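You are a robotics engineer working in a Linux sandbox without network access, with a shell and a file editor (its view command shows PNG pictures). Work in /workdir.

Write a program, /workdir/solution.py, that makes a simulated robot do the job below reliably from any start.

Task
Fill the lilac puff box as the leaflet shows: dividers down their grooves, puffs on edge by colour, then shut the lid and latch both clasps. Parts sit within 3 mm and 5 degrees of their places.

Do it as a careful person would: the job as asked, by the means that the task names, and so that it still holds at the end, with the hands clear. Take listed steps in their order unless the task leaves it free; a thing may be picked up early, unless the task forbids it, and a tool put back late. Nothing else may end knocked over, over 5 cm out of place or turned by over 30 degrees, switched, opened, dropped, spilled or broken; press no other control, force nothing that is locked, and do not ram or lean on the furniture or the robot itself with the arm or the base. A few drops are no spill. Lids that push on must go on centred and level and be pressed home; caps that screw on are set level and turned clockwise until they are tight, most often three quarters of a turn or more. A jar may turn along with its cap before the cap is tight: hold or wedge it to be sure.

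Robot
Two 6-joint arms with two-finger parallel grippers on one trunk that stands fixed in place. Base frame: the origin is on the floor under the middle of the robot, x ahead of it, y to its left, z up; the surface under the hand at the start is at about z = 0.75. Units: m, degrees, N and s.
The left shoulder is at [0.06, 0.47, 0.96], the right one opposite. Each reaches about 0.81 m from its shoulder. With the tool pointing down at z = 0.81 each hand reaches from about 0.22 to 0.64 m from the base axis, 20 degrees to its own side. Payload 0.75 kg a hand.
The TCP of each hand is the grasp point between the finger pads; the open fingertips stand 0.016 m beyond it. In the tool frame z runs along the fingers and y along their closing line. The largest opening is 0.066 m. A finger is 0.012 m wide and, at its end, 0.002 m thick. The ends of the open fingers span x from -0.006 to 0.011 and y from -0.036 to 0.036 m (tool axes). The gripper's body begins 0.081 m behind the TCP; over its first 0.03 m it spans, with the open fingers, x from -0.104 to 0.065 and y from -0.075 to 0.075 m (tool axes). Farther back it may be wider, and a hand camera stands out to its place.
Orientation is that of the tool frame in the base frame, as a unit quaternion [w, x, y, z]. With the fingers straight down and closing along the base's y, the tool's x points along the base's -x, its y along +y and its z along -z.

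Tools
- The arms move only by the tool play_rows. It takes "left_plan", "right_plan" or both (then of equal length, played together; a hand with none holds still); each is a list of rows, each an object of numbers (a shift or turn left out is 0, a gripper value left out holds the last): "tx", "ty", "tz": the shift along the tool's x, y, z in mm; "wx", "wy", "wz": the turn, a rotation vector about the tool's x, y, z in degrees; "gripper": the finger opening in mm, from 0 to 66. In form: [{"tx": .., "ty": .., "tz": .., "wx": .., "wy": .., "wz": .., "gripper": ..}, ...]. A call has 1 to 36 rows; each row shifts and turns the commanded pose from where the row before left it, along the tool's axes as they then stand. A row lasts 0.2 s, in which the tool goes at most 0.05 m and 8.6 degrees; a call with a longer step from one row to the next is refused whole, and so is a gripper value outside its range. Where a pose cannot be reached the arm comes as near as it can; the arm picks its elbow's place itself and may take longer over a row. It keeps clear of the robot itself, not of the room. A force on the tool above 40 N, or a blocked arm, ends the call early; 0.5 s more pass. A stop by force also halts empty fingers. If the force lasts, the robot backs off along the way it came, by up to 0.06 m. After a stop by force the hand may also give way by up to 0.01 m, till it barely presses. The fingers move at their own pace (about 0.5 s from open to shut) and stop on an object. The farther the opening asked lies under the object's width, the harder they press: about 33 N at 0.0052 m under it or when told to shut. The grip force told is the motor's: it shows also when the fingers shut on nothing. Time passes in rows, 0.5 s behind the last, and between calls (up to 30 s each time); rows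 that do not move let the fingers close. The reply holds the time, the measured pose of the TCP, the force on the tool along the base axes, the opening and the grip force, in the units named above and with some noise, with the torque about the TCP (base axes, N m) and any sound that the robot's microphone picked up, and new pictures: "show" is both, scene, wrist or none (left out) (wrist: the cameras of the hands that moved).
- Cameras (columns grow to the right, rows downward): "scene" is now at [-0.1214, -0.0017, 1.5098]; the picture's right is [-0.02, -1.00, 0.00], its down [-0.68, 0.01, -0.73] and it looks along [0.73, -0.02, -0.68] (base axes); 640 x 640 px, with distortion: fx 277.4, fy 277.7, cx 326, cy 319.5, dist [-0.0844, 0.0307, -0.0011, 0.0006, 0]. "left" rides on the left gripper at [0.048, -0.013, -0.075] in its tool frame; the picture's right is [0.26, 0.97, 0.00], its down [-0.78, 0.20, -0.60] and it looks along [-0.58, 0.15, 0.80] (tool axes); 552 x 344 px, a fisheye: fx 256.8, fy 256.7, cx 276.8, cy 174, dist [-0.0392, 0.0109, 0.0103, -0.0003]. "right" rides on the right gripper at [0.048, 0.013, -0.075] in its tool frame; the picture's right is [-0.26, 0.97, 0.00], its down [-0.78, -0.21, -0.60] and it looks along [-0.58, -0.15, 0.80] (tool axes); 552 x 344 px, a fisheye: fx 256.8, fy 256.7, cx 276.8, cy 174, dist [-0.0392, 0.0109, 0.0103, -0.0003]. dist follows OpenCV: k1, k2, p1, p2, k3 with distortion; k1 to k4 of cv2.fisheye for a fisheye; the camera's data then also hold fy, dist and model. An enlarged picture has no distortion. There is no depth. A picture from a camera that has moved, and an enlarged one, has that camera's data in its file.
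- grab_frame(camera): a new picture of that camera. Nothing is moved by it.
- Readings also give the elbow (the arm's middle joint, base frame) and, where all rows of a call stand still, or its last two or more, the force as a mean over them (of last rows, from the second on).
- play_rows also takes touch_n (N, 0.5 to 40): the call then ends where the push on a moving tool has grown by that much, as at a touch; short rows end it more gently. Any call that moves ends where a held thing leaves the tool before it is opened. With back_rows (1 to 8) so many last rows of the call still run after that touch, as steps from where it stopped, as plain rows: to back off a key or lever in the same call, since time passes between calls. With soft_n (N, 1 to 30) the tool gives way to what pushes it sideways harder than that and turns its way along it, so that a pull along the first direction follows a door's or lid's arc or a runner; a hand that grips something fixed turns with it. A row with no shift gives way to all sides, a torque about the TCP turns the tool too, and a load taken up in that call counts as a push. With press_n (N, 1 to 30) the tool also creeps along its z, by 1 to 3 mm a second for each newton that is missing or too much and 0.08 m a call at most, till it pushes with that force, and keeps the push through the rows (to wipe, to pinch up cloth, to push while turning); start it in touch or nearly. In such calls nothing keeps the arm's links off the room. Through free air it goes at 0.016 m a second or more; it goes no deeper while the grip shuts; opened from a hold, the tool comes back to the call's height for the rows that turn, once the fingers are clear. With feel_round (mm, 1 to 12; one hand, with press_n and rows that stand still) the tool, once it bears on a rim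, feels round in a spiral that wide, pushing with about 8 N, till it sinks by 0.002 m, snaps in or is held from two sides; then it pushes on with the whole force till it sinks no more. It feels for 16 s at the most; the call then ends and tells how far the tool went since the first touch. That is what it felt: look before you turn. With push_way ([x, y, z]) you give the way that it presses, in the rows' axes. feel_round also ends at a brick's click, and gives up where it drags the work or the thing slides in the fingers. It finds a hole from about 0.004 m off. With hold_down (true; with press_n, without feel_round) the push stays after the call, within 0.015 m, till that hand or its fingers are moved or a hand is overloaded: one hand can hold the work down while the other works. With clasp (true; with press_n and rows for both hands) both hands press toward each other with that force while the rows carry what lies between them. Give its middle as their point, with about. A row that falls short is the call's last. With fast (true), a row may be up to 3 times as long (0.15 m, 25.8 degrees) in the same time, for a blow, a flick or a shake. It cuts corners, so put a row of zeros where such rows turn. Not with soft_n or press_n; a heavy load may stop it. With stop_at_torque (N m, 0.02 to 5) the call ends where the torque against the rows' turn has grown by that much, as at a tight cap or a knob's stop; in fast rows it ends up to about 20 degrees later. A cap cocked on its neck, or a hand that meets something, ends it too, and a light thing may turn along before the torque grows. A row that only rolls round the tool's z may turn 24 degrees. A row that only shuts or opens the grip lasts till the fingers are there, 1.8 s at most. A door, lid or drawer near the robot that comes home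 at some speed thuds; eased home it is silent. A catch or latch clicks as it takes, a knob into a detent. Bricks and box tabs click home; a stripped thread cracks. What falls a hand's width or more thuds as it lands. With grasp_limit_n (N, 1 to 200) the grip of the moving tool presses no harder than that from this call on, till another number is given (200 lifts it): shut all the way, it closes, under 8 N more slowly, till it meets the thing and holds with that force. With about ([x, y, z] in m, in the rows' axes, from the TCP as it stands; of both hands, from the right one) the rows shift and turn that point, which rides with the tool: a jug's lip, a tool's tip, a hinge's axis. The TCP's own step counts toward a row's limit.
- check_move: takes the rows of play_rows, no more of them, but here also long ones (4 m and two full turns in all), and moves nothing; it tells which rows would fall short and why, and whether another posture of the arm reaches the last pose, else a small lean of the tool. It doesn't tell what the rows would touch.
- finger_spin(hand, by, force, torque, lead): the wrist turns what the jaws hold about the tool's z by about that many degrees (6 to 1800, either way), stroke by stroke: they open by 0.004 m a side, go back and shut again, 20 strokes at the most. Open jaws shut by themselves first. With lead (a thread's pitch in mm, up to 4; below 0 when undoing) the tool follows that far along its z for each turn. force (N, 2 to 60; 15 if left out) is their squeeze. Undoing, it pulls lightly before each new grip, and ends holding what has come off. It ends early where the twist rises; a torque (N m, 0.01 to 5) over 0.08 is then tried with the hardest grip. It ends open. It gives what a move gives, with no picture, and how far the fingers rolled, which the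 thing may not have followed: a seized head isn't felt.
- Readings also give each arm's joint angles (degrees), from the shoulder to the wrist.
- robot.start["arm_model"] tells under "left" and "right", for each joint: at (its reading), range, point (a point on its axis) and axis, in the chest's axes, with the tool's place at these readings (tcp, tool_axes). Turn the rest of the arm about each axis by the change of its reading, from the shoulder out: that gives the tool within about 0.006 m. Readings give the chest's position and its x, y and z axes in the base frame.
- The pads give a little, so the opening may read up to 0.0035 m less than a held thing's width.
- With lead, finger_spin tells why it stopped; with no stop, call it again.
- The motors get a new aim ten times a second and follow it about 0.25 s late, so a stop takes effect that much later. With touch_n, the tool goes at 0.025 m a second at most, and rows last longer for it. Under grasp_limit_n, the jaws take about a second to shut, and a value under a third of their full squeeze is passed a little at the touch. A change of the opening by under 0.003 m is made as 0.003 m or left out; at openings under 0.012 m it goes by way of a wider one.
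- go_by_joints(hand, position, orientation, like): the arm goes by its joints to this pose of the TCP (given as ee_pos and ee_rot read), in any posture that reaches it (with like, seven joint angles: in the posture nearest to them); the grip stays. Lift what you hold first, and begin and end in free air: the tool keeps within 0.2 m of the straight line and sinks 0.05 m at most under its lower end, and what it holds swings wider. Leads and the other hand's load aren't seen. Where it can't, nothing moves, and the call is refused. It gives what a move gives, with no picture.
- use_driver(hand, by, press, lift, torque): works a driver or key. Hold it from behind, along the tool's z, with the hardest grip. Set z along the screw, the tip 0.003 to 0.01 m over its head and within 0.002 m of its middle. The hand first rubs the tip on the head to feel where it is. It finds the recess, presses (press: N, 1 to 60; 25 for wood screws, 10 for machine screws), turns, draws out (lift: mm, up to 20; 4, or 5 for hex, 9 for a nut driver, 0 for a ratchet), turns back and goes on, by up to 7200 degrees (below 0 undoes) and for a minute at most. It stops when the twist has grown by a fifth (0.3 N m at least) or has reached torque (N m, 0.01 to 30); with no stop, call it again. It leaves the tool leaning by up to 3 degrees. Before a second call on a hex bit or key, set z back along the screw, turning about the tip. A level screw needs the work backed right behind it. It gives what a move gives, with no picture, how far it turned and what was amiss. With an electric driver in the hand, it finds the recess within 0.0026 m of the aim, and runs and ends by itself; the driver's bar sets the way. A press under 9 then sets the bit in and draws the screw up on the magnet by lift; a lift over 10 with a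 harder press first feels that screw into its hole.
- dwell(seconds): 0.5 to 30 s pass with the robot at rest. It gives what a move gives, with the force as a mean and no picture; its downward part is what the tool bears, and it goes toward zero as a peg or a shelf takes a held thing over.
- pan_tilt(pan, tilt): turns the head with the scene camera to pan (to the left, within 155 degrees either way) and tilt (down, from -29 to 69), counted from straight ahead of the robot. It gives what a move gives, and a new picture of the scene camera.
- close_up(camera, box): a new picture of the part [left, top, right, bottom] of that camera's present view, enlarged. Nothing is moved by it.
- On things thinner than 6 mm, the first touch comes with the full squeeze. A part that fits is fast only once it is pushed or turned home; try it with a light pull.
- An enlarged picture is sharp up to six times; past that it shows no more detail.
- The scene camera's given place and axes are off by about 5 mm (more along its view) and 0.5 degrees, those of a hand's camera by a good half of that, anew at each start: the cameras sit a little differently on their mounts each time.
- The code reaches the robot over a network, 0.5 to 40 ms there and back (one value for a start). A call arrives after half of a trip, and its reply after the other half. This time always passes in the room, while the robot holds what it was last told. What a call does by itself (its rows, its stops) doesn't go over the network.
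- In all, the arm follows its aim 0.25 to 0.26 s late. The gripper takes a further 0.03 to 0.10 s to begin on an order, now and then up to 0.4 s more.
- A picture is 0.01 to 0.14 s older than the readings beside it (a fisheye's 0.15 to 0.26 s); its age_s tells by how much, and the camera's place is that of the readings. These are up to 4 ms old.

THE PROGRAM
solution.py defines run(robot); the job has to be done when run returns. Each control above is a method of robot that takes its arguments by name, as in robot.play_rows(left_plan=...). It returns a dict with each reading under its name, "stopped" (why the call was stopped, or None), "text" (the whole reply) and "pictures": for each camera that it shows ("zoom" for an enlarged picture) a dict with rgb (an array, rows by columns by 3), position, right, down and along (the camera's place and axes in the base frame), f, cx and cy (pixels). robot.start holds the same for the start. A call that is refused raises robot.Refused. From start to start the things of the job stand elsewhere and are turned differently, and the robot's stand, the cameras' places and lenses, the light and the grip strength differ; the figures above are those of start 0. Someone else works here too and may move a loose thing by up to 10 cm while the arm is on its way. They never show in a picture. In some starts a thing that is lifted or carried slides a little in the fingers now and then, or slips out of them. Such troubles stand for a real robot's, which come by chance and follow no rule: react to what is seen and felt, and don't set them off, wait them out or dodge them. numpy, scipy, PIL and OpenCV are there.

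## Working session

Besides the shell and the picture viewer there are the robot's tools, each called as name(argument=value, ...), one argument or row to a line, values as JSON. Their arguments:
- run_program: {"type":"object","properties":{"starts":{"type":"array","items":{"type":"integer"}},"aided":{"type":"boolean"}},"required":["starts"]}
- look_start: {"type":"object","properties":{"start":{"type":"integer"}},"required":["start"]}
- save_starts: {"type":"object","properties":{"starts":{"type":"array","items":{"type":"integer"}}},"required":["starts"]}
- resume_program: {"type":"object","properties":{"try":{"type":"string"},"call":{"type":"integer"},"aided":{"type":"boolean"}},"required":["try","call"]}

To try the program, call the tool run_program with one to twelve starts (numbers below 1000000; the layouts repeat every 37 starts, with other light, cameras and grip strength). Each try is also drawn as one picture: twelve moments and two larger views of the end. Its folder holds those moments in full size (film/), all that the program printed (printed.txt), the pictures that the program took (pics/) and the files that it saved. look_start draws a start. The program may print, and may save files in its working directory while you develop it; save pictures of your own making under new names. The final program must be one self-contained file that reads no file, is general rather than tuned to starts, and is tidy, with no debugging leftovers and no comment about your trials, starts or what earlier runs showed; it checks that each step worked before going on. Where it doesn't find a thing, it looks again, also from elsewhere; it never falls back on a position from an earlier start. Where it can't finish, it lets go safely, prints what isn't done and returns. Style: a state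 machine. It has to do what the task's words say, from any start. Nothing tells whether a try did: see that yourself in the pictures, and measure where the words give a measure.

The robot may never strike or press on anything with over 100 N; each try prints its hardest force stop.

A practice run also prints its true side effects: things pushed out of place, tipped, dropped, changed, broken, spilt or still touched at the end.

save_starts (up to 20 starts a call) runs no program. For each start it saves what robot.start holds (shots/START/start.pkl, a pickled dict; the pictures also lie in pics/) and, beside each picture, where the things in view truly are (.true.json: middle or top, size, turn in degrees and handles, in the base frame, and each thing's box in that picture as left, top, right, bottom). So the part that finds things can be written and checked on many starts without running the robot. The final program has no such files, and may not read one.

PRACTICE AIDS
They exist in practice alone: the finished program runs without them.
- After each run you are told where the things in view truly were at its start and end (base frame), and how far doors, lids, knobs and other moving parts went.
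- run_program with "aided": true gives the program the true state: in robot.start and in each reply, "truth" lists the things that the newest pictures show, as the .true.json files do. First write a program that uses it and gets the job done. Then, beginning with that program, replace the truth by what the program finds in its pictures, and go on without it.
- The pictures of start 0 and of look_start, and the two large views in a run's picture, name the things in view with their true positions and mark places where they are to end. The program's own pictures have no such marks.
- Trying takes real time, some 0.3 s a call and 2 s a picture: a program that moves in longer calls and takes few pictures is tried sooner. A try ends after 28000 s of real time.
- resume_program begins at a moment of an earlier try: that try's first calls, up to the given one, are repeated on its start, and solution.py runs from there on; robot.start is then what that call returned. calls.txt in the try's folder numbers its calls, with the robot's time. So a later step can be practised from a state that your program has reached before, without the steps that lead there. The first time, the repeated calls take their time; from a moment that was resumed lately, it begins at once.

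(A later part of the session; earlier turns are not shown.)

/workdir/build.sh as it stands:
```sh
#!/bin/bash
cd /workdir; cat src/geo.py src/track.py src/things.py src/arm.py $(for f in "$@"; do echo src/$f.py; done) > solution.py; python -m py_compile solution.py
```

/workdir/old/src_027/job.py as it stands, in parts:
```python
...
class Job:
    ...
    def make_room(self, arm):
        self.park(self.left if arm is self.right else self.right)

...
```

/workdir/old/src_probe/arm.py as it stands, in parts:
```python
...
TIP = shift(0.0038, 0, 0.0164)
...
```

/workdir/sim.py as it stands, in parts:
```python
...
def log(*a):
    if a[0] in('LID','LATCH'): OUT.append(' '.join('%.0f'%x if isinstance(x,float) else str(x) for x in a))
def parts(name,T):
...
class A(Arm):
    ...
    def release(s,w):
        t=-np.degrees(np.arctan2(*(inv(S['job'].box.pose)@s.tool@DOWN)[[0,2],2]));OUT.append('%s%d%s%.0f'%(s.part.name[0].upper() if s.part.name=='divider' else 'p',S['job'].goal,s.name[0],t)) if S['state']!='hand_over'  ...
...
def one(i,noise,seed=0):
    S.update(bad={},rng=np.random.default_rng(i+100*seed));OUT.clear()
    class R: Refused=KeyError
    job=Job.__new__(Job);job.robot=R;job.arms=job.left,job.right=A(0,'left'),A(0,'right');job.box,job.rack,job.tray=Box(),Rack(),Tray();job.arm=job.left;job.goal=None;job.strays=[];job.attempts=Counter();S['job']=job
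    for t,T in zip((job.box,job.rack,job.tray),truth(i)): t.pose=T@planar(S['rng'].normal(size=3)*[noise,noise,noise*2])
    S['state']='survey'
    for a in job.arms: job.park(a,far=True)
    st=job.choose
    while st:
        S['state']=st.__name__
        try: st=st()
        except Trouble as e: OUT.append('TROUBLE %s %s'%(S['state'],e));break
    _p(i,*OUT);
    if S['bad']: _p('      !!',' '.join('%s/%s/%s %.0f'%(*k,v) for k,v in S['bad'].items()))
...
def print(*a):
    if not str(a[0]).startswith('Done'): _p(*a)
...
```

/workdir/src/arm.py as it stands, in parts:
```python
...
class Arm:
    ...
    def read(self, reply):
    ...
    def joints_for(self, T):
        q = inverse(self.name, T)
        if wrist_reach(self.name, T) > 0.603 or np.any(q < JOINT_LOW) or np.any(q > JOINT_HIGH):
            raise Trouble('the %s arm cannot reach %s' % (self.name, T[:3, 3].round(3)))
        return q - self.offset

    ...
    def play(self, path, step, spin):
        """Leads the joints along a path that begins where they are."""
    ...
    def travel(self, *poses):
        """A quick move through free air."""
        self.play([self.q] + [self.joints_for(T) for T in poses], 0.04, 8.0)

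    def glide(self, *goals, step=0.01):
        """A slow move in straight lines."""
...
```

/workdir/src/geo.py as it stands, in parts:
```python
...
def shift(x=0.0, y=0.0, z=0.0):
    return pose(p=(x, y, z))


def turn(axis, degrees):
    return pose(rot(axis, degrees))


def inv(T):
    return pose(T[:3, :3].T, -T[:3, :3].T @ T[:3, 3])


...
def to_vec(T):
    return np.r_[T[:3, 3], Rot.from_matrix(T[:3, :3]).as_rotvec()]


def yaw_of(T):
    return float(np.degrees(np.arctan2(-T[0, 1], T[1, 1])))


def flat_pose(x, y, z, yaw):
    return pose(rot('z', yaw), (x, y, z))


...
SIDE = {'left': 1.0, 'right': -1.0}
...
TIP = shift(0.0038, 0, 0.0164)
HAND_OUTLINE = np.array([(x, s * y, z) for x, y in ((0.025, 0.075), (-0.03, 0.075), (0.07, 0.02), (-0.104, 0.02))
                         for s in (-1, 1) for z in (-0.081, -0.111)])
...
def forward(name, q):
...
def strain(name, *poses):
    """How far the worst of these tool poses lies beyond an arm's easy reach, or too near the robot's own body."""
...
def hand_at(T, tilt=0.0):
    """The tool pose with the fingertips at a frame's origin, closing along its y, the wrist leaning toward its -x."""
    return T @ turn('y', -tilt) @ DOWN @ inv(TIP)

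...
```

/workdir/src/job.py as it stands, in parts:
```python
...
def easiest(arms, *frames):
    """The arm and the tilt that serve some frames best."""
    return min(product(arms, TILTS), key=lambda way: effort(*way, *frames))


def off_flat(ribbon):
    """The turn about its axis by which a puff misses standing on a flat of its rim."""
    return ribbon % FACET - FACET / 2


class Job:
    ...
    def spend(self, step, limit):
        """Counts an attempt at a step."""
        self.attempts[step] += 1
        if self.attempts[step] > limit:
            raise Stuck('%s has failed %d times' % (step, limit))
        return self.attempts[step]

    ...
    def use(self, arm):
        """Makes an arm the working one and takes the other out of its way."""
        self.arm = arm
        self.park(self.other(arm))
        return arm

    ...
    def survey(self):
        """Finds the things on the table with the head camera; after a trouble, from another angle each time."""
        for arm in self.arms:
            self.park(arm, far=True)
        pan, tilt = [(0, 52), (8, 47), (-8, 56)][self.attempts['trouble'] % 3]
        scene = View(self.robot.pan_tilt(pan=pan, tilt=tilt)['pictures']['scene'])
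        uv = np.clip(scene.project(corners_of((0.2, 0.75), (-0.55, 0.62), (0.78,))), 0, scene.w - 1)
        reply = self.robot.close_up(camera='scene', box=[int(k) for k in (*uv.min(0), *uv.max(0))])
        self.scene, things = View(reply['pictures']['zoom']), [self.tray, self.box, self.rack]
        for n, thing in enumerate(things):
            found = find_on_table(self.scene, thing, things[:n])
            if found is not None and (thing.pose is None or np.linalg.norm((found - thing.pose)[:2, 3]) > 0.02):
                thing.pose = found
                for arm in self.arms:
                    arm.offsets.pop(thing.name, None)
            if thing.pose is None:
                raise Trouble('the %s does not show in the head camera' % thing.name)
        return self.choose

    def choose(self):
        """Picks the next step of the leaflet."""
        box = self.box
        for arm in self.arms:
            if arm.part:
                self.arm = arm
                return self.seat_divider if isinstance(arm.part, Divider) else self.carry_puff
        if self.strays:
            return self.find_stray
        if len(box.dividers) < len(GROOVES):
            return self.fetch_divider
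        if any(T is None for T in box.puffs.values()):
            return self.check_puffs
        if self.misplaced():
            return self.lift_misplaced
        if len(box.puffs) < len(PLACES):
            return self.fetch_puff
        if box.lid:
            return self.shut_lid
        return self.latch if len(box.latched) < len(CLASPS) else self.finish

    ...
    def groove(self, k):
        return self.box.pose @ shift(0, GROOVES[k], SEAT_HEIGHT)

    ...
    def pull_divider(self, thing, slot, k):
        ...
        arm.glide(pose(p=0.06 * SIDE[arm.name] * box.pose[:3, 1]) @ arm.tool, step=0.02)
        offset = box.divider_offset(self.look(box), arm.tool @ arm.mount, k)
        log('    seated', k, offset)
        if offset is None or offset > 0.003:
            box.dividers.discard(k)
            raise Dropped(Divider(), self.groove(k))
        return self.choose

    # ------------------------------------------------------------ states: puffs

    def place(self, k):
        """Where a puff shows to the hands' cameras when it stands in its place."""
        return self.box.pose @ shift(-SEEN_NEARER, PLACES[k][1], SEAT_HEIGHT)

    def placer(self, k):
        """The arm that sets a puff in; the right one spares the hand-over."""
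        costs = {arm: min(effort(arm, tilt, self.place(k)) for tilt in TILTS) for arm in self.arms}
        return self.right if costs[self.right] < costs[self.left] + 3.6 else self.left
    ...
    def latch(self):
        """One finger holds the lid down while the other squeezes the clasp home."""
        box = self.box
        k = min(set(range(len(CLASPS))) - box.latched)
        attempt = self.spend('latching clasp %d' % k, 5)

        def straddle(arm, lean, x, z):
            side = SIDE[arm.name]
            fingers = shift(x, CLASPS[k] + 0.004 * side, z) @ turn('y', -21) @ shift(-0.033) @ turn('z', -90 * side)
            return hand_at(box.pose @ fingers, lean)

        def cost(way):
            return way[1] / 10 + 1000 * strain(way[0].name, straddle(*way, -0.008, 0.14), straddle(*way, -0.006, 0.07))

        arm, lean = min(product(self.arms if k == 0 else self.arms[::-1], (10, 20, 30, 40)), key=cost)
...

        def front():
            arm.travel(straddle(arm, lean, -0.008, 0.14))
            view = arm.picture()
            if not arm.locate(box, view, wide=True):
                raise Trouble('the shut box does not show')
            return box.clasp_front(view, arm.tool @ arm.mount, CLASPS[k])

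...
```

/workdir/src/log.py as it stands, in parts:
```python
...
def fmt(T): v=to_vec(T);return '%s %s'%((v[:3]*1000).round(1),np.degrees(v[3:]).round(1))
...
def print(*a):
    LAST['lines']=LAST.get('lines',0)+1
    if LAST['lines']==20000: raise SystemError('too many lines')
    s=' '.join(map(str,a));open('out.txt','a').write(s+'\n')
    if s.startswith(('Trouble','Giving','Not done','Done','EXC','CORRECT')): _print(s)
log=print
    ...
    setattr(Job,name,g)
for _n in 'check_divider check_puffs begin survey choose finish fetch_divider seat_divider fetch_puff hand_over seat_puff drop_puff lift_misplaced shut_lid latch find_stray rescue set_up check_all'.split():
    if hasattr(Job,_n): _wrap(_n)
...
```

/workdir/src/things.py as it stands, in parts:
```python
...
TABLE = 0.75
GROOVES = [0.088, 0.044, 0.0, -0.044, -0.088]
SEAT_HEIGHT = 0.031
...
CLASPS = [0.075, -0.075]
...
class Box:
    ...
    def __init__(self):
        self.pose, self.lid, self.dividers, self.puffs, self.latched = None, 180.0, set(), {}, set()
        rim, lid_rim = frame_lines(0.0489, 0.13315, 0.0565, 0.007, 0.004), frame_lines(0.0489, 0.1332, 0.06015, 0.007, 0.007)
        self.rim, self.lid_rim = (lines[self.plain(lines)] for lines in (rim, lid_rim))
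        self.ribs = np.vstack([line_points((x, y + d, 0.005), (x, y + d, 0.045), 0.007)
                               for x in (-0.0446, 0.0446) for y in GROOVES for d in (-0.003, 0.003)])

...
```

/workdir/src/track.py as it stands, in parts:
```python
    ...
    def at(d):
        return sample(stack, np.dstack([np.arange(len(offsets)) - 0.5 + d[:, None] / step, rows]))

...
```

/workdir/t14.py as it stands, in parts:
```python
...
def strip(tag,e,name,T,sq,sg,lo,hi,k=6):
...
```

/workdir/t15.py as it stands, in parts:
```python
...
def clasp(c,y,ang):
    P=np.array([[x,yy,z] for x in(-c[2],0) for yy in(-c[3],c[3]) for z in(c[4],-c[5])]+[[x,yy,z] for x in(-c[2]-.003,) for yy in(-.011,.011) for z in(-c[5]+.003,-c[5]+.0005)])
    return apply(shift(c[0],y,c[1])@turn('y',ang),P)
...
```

```bash
cd /workdir && cp -r src old/src_029 && python - <<'E'
import re
p='src/job.py';s=open(p).read()
s=s.replace('''def off_flat(ribbon):''','''def straddle(B, k, arm, lean, x, z):
    """The tool pose with one open finger over the lid of a box at B and the other before a clasp."""
    side = SIDE[arm.name]
    return hand_at(B @ shift(x, CLASPS[k] + 0.004 * side, z) @ turn('y', -21) @ shift(-0.033) @ turn('z', -90 * side), lean)


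def latching(arms, B, k):
    """The least effort of latching a clasp of a box at B, with its arm and lean."""
    ways = [(lean / 10 + 1000 * strain(arm.name, straddle(B, k, arm, lean, -0.008, 0.14), straddle(B, k, arm, lean, -0.006, 0.07)),
             arm, lean) for arm in (arms if k == 0 else arms[::-1]) for lean in (10, 20, 30, 40)]
    return min(ways, key=lambda way: way[0])


def off_flat(ribbon):''')
old=s[s.index("        def straddle(arm, lean, x, z):"):s.index("        def front():")]
s=s.replace(old,'''        arm, lean = latching(self.arms, box.pose, k)[1:]
        log('LATCH', k, arm.name, lean, latching(self.arms, box.pose, k)[0])

        def above(x, z):
            return straddle(box.pose, k, arm, lean, x, z)

''')
s=s.replace("attempt = self.spend('latching clasp %d' % k, 5)\n\n","attempt = self.spend('latching clasp %d' % k, 5)\n")
a=s.index("        def front():")
s=s[:a]+s[a:].replace("straddle(arm, lean, ","above(")
s=s.replace('''            return self.fetch_divider
        if any''','''            return self.fetch_divider
        if not box.puffs and not self.attempts['room']:
            return self.make_room
        if any''')
s=s.replace('''                thing.pose = found
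''','''                thing.pose = thing.home = found
''')
s=s.replace('''    # ------------------------------------------------------------ states: puffs
''','''    def make_room(self):
        """Slides the box a little by its middle divider, if its clasps lie too near the robot for a hand to get at."""
        box, k = self.box, len(GROOVES) // 2
        self.attempts['room'] += 1

        def cost(B):
            move = to_vec(inv(box.pose) @ B)
            return (max(latching(self.arms, shift(-0.005) @ B, j)[0] for j in range(len(CLASPS)))
                    + 10 * (B is not box.pose) + 50 * np.linalg.norm(move[:3]) + 10 * abs(move[5]))

        goal = min([box.pose] + [shift(d) @ box.home @ turn('z', yaw) for d in (0.01, 0.02, 0.03, 0.038)
                                 for yaw in (-12, -6, 0, 6, 12)], key=cost)
        if goal is box.pose:
            return self.choose
        log('ROOM', fmt(inv(box.pose) @ goal), cost(box.pose), cost(goal))
        arm = self.use(easiest(self.arms, self.groove(k), goal)[0])
        self.pull_divider(box, shift(0, GROOVES[k], SEAT_HEIGHT), k)
        arm.glide(shift(z=0.002) @ goal @ inv(box.pose) @ arm.tool, step=0.004)
        moved = arm.tool @ arm.held @ shift(0, -GROOVES[k])
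        box.pose = flat_pose(*moved[:2, 3], TABLE, yaw_of(moved))
        arm.release(0.012)
        return self.check_divider

    # ------------------------------------------------------------ states: puffs
''')
open(p,'w').write(s)
p='src/things.py';s=open(p).read()
s=s.replace("        self.pose, self.lid, self.dividers, self.puffs, self.latched = None, 180.0, set(), {}, set()\n","        self.pose = self.home = None\n        self.lid, self.dividers, self.puffs, self.latched = 180.0, set(), {}, set()\n")
open(p,'w').write(s)
p='src/log.py';s=open(p).read()
s=s.replace("'check_divider check_puffs","'make_room check_divider check_puffs").replace("'EXC','CORRECT'","'EXC','CORRECT','ROOM'")
open(p,'w').write(s)
p='sim.py';s=open(p).read()
s=s.replace("in('LID','LATCH')","in('LID','LATCH','ROOM')").replace("t.pose=T@planar","t.pose=t.home=T@planar")
open(p,'w').write(s)
E
time python sim.py 6 2>&1 | grep -E "ROOM|!!|TROUBLE|Error|^13 " | cut -c1-330
```

```text
      !! shut_lid/l/dip 14 latch/l/dip 25
      !! shut_lid/l/dip 12 latch/l/dip 23
      !! shut_lid/l/dip 15 latch/l/dip 25
      !! shut_lid/l/dip 15 latch/l/dip 21
      !! shut_lid/l/dip 17 latch/l/dip 28
      !! shut_lid/l/dip 14 latch/l/dip 26
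      !! shut_lid/l/dip 13 latch/l/dip 23
      !! shut_lid/l/dip 16 latch/l/dip 20
      !! shut_lid/r/dip 12
      !! shut_lid/r/dip 19
      !! shut_lid/l/dip 20 latch/l/dip 19
      !! shut_lid/r/dip 16
      !! shut_lid/l/dip 16 latch/l/dip 27
13 D4l12 D3l12 D2l12 D1l12 D0l12 ROOM [37.3 -7.   0. ] [0. 0. 0.] 33 15 D2l12 p1l4 p0l4 p3l4 p2l4 p4r12 p5r8 p6r8 p7r8 p8r8 p9r8 p10r8 p11r8 LID right (58, -70, -80) 3 LATCH 0 right 20 2 LATCH 1 right 10 1
      !! shut_lid/r/dip 14 latch/r/dip 19
      !! shut_lid/l/dip 14 latch/l/dip 23
      !! shut_lid/l/dip 17 latch/l/dip 26
      !! shut_lid/l/dip 16 latch/l/dip 24
      !! shut_lid/l/dip 14 latch/l/dip 25
      !! shut_lid/r/dip 16 latch/r/dip 13
      !! shut_lid/l/dip 17 latch/l/dip 27
      !! shut_lid/l/dip 16 latch/l/dip 26
      !! shut_lid/l/dip 19
      !! shut_lid/l/dip 18 latch/l/dip 33
      !! shut_lid/l/dip 17 latch/l/dip 20
      !! shut_lid/l/dip 18 latch/l/dip 28
      !! shut_lid/l/dip 15 latch/l/dip 22
      !! shut_lid/r/dip 16
      !! shut_lid/l/dip 14 latch/l/dip 26
      !! shut_lid/r/dip 20
      !! shut_lid/r/dip 17
      !! shut_lid/l/dip 14 latch/l/dip 27
      !! shut_lid/l/dip 18 latch/l/dip 20
      !! shut_lid/l/dip 20 latch/l/dip 32
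      !! shut_lid/l/dip 14 latch/l/dip 25
      !! shut_lid/l/dip 17 latch/l/dip 26
      !! shut_lid/l/dip 11 latch/l/dip 21
      !! shut_lid/l/dip 17 latch/l/dip 28
real	0m33.519s
user	0m33.574s
sys	0m0.061s
```

```bash
cd /workdir && python - <<'E'
p='src/arm.py';s=open(p).read()
s=s.replace('''        """A quick move through free air."""
        self.play([self.q] + [self.joints_for(T) for T in poses], 0.04, 8.0)
''','''        """A quick move by the joints through free air, with its middle lifted where it would sag."""
        path = [self.q]
        for goal in map(self.joints_for, poses):
            first, middle, last = (forward(self.name, q + self.offset) @ TIP for q in (path[-1], (path[-1] + goal) / 2, goal))
            sag = min(first[2, 3], last[2, 3]) - middle[2, 3]
            if sag > 0.005:
                with suppress(Trouble):
                    path.append(self.joints_for(shift(z=sag) @ middle @ inv(TIP)))
            path.append(goal)
        self.play(path, 0.04, 8.0)
''')
open(p,'w').write(s)
E
python sim.py 0 2>&1 | grep -E "ROOM|!!|TROUBLE|Error|^13 " | cut -c1-330; python sim.py 10 2>&1 | grep -E -B1 "ROOM|!!|TROUBLE|Error" | cut -c1-330; cat stats.py stats2.py
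```

```text
      !! shut_lid/l/dip 8
      !! latch/l/dip 14
13 D4l12 D3l12 D2l12 D1l12 D0l12 ROOM [37.4 -6.6  0. ] [ 0.  0. 12.] 43 20 D2l12 p1l4 p0l4 p2l4 p3r20 p4r12 p5r8 p6r8 p7r8 p8r8 p9r8 p10r8 p11r8 LID right (58, -62, -80) 3 LATCH 0 right 40 5 LATCH 1 right 10 1
      !! seat_divider/l/trunk 3
      !! latch/l/dip 14
      !! shut_lid/l/dip 8 latch/l/dip 16
      !! shut_lid/l/dip 9 latch/l/dip 17
      !! shut_lid/l/dip 8 latch/l/dip 14
      !! shut_lid/l/dip 8
1 D3l20 D4r24 D3l20 D2l12 D1l12 D0l12 p1l4 p0l4 p3l4 p2l4 p5l4 p4l4 p7l12 p6l6 p8r20 p9r14 p10r8 p11r8 LID left (58, -62, -80) 0 LATCH 0 left 10 1 LATCH 1 right 10 1
      !! shut_lid/l/dip 8
--
5 D4l28 D3l12 D2l12 D1l12 D0l12 p1l4 p0l4 p3l4 p2l4 p5l4 p4l4 p7l4 p6l4 p9l18 p8l10 p10r22 p11r20 LID left (58, -70, -80) 0 LATCH 0 left 10 1 LATCH 1 right 10 1
      !! shut_lid/l/dip 8
--
8 D3l12 D4r12 D3l12 D2l12 D1l12 D0l12 p1l4 p0l4 p3l4 p2l4 p4l4 p5r14 p6r8 p7r8 p8r8 p9r8 p10r8 p11r8 LID right (58, -62, -80) 3 LATCH 0 left 10 1 LATCH 1 right 10 1
      !! shut_lid/r/dip 8
--
12 D4l12 D3l12 D2l12 D1l12 D0l12 p1l4 p0l4 p3l4 p2l4 p5l4 p4l4 p7l4 p6l4 p9l4 p8l4 p10r16 p11r8 LID left (58, -62, -80) 0 LATCH 0 left 10 1 LATCH 1 right 10 1
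13 D4l16 D3l12 D2l12 D1l12 D0l12 ROOM [37.3 -7.3  0. ] [0. 0. 0.] 25 13 D2l12 p1l4 p0l4 p2l4 p3r18 p4r10 p5r8 p6r8 p7r8 p8r8 p9r8 p10r8 p11r8 LID right (58, -62, -80) 3 LATCH 0 left 10 1 LATCH 1 right 10 1
      !! shut_lid/r/dip 8
--
24 D4l12 D3l12 D2l12 D1l12 D0l12 p1l4 p0l4 p3l4 p2l4 p5l4 p4l4 p7l4 p6l4 p8r16 p9r12 p10r8 p11r8 LID left (58, -78, -80) 2 LATCH 0 left 10 1 LATCH 1 right 10 1
      !! latch/l/dip 14
--
27 D2l16 D4r36 D2l16 D3r36 D2l16 D1l12 D0l12 p1l4 p0l4 p3l4 p2l4 p5l6 p4l4 p6r32 p7r30 p8r26 p9r24 p10r20 p11r20 LID left (58, -86, -92) 5 LATCH 0 left 10 1 LATCH 1 right 10 1
      !! shut_lid/l/dip 8 latch/l/dip 16
--
30 D2l12 D4r16 D2l12 D3r16 D2l12 D1l12 D0l12 p1l4 p0l4 p3l4 p2l4 p4l4 p5r18 p6r12 p7r8 p8r8 p9r8 p10r8 p11r8 LID left (58, -78, -80) 2 LATCH 0 left 10 1 LATCH 1 right 10 1
      !! latch/l/dip 15
--
35 D1l12 D4r12 D1l12 D3r12 D2l20 D1l12 D0l12 p1l4 p0l4 p2l4 p3r14 p4r8 p5r8 p6r8 p7r8 p8r8 p9r8 p10r8 p11r8 LID left (58, -70, -80) 0 LATCH 0 left 10 1 LATCH 1 right 10 1
      !! shut_lid/l/dip 11 latch/l/dip 14
import re,sys,glob,numpy as np
np.set_printoptions(precision=2,suppress=True,linewidth=200)
num=lambda s:np.array([float(x) for x in re.findall(r'-?\d+\.?\d*',s)])
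rows=[]
for f in sorted(sum([glob.glob(f'runs/{a}*/out.txt') for a in sys.argv[1:]],[])):
    state=None;rib=None;corr=False;n=0;hand=False;o=[]
    for l in open(f):
        if l.startswith('STATE'):
            state=l.split()[1]
            if state=='fetch_puff': rib=None;corr=False;hand=False
            if state=='hand_over': hand=True
            if state=='lift_misplaced': corr=True
        if 'ribbon' in l: rib=None if 'None' in l else float(l.split()[1])
        if ' by [' in l and state!='seat_divider':
            v=num(l.split(' by ')[1])[:6]
            if np.linalg.norm(v[:3])>3.5 or ' NO ' in l: print(f[5:-8],state,l.strip()[:110])
        if l.startswith('RESULT'):
            p=l.split();k=int(p[2]);at=num(l.split('(')[0].split(None,3)[3]);r=l.split('(')[1]
            if 'False' in r: print(f,'lost',k);continue
            r=num(r)[1:];rows.append((p[1]=='left',hand,corr,np.nan if rib is None else rib,*at[:3],*r[:2],k));o.append('%d%s(%s %.1f,%.1f)'%(k,'c' if corr else p[1][0],'-' if rib is None or corr else '%.0f'%rib,*(r[:2]-at[:2])))
    if o: print(f[5:-8],' '.join(o))
R=np.array(rows)
for name,m in(('handover',(R[:,1]==1)&(R[:,2]==0)),('direct',(R[:,1]==0)&(R[:,2]==0)),('corr',R[:,2]==1)):
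    r=R[m];d=r[:,7:9]-r[:,4:6]
    if len(r): print(name,len(r),'at',r[:,4:7].mean(0),r[:,4:7].std(0),'release',d.mean(0),d.std(0),'final',r[:,7:9].mean(0),r[:,7:9].std(0),'>2.4:',(np.hypot(*r[:,7:9].T)>2.4).sum())
import re,sys,glob,numpy as np
np.set_printoptions(precision=2,suppress=True,linewidth=200)
num=lambda s:np.array([float(x) for x in re.findall(r'-?\d+\.?\d*',s)])
A=[]
for f in sorted(sum([glob.glob(f'runs/{a}*/out.txt') for a in sys.argv[1:]],[])):
    M={};T={};D=[]
    for l in open(f):
        if l.startswith('RESULT'):
            for r in l.split('(')[1:]:
                if 'False' not in r: v=num(r);M[int(v[0])]=(l.split()[1],v[1:3])
        if l.startswith('TRUE P'): v=num(l);T[int(v[0])]=v[1:3]
        if l.startswith('TRUE D'): D.append(num(l)[1:3])
    ks=[k for k in M if k in T and np.hypot(*T[k])<8]
    if ks: print(f[5:-8],'D',np.array(D).T.ravel(),'\n   ',' '.join('%d%s %s|%s'%(k,M[k][0][0],M[k][1],T[k]) for k in sorted(ks)))
    A+=[(M[k][0]=='left',k%2,*(T[k]-M[k][1]),*T[k]) for k in ks]
A=np.array(A)
for s in(1,0):
  for p in(0,1):
    a=A[(A[:,0]==s)&(A[:,1]==p)];print('left' if s else 'right',p,len(a),'true-meas',a[:,2:4].mean(0),a[:,2:4].std(0),'true',a[:,4:].mean(0),a[:,4:].std(0))
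```

```bash
cd /workdir && python - <<'E'
p='src/geo.py';s=open(p).read()
s=s.replace("((0.025, 0.075), (-0.03, 0.075), (0.07, 0.02)","((0.025, 0.06), (-0.03, 0.06), (0.07, 0.02)")
open(p,'w').write(s)
p='src/job.py';s=open(p).read()
old=s[s.index("        def cost(B):\n            move"):s.index("        if goal is box.pose:")]
s=s.replace(old,'''        def cost(B):
            latches = [latching(self.arms, shift(-0.005) @ B, j)[0] for j in range(len(CLASPS))]
            return max(latches) + 6 * (B is not box.pose) + 50 * np.linalg.norm((B - box.pose)[:3, 3])

        goal = min([box.pose] + [shift(d) @ box.home for d in (0.02, 0.03, 0.04)], key=cost)
''')
open(p,'w').write(s)
E
python sim.py 0 2>&1 | grep -E "ROOM|trunk|base|reach|TROUBLE|Error|^13 |^18 " | cut -c1-330
cat > stats.py <<'E'
"""python stats.py RUN... : release/settle statistics and truth comparison"""
import re,sys,glob,numpy as np
np.set_printoptions(precision=2,suppress=True,linewidth=200)
num=lambda s:np.array([float(x) for x in re.findall(r'-?\d+\.?\d*',s)])
rows=[];A=[];seated=[]
for f in sorted(sum([glob.glob(f'runs/{a}*/out.txt') for a in sys.argv[1:]],[])):
    state=None;corr=hand=False;at=None;M={};T={};ev=[];mean=None;end=''
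    for l in open(f):
        if l.startswith('STATE'):
            state=l.split()[1]
            if state=='fetch_puff': corr=hand=False
            if state=='hand_over': hand=True
            if state=='lift_misplaced': corr=True
        if ' by [' in l:
            v=num(l.split(' by ')[1])[:6]
            if np.linalg.norm(v[:3])>3.5 or ' NO ' in l: ev.append('%s: %s'%(state,l.strip()[:80]))
        elif ' NO ' in l or l.startswith(('Trouble','Giving','Not done','EXC','  stopped')): ev.append('%s: %s'%(state,l.strip()[:100]))
        if l.startswith('    seated'): seated.append(np.nan if 'None' in l else 1000*float(l.split()[2]))
        if l.startswith('AT'): p=l.split(None,3);at=(p[1],int(p[2]),num(p[3]))
        if l.startswith('SEEN') and 'False' not in l:
            p=l.split(None,3);v=num(p[3]);M[int(p[2])]=(p[1],v)
            if at and at[1]==int(p[2]): rows.append((at[0]=='left',hand,corr,*at[2][:3],*v[:2]));at=None
        if l.startswith('TRUE P'): v=num(l);T[int(v[0])]=v[1:3]
        if l.startswith('TRUE mean'): mean=num(l)
        if l.startswith(('END','Done score')): end+=l.strip()[:52]+' '
    print(f[5:-8],end,'div',mean,'corr',open(f).read().count('CORRECT'))
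    for e in ev[:12]: print('     ',e)
    A+=[(M[k][0]=='left',k%2,*(T[k]-M[k][1][:2]),*T[k]) for k in M if k in T and np.hypot(*T[k])<8]
R=np.array(rows);s=np.array(seated);print('seated',len(s),'nan',np.isnan(s).sum(),np.nanpercentile(s,[50,90,100]))
for name,m in(('handover',(R[:,1]==1)&(R[:,2]==0)),('direct',(R[:,1]==0)&(R[:,2]==0)),('corr',R[:,2]==1)):
    r=R[m];d=r[:,6:8]-r[:,3:5]
    if len(r): print(name,len(r),'at',r[:,3:6].mean(0),r[:,3:6].std(0),'release',d.mean(0),d.std(0),'final',r[:,6:8].mean(0),r[:,6:8].std(0),'>2:',(np.hypot(*r[:,6:8].T)>2).sum())
A=np.array(A)
for s in(1,0):
  for p in(0,1):
    if len(A): a=A[(A[:,0]==s)&(A[:,1]==p)];print('left' if s else 'right',p,len(a),'true-meas',a[:,2:4].mean(0),a[:,2:4].std(0),'true',a[:,4:].mean(0),a[:,4:].std(0))
E
./build.sh job log
```

```text
13 D4l12 D3l12 D2l12 D1l12 D0l12 ROOM [39.4 -6.9  0. ] [0. 0. 0.] 33 11 D2l12 p1l4 p0l4 p3l4 p2l4 p4r18 p5r10 p6r8 p7r8 p8r8 p9r8 p10r8 p11r8 LID right (58, -70, -80) 3 LATCH 0 right 10 2 LATCH 1 right 10 1
      !! seat_divider/l/trunk 3 latch/r/dip 15
18 D3l12 D4r12 D3l12 D2l12 D1l12 D0l12 p1l4 p0l4 p2r20 p3r16 p4r10 p5r8 p6r8 p7r8 p8r8 p9r8 p10r8 p11r8 LID right (58, -62, -80) 3 LATCH 0 right 20 2 LATCH 1 right 10 1
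```

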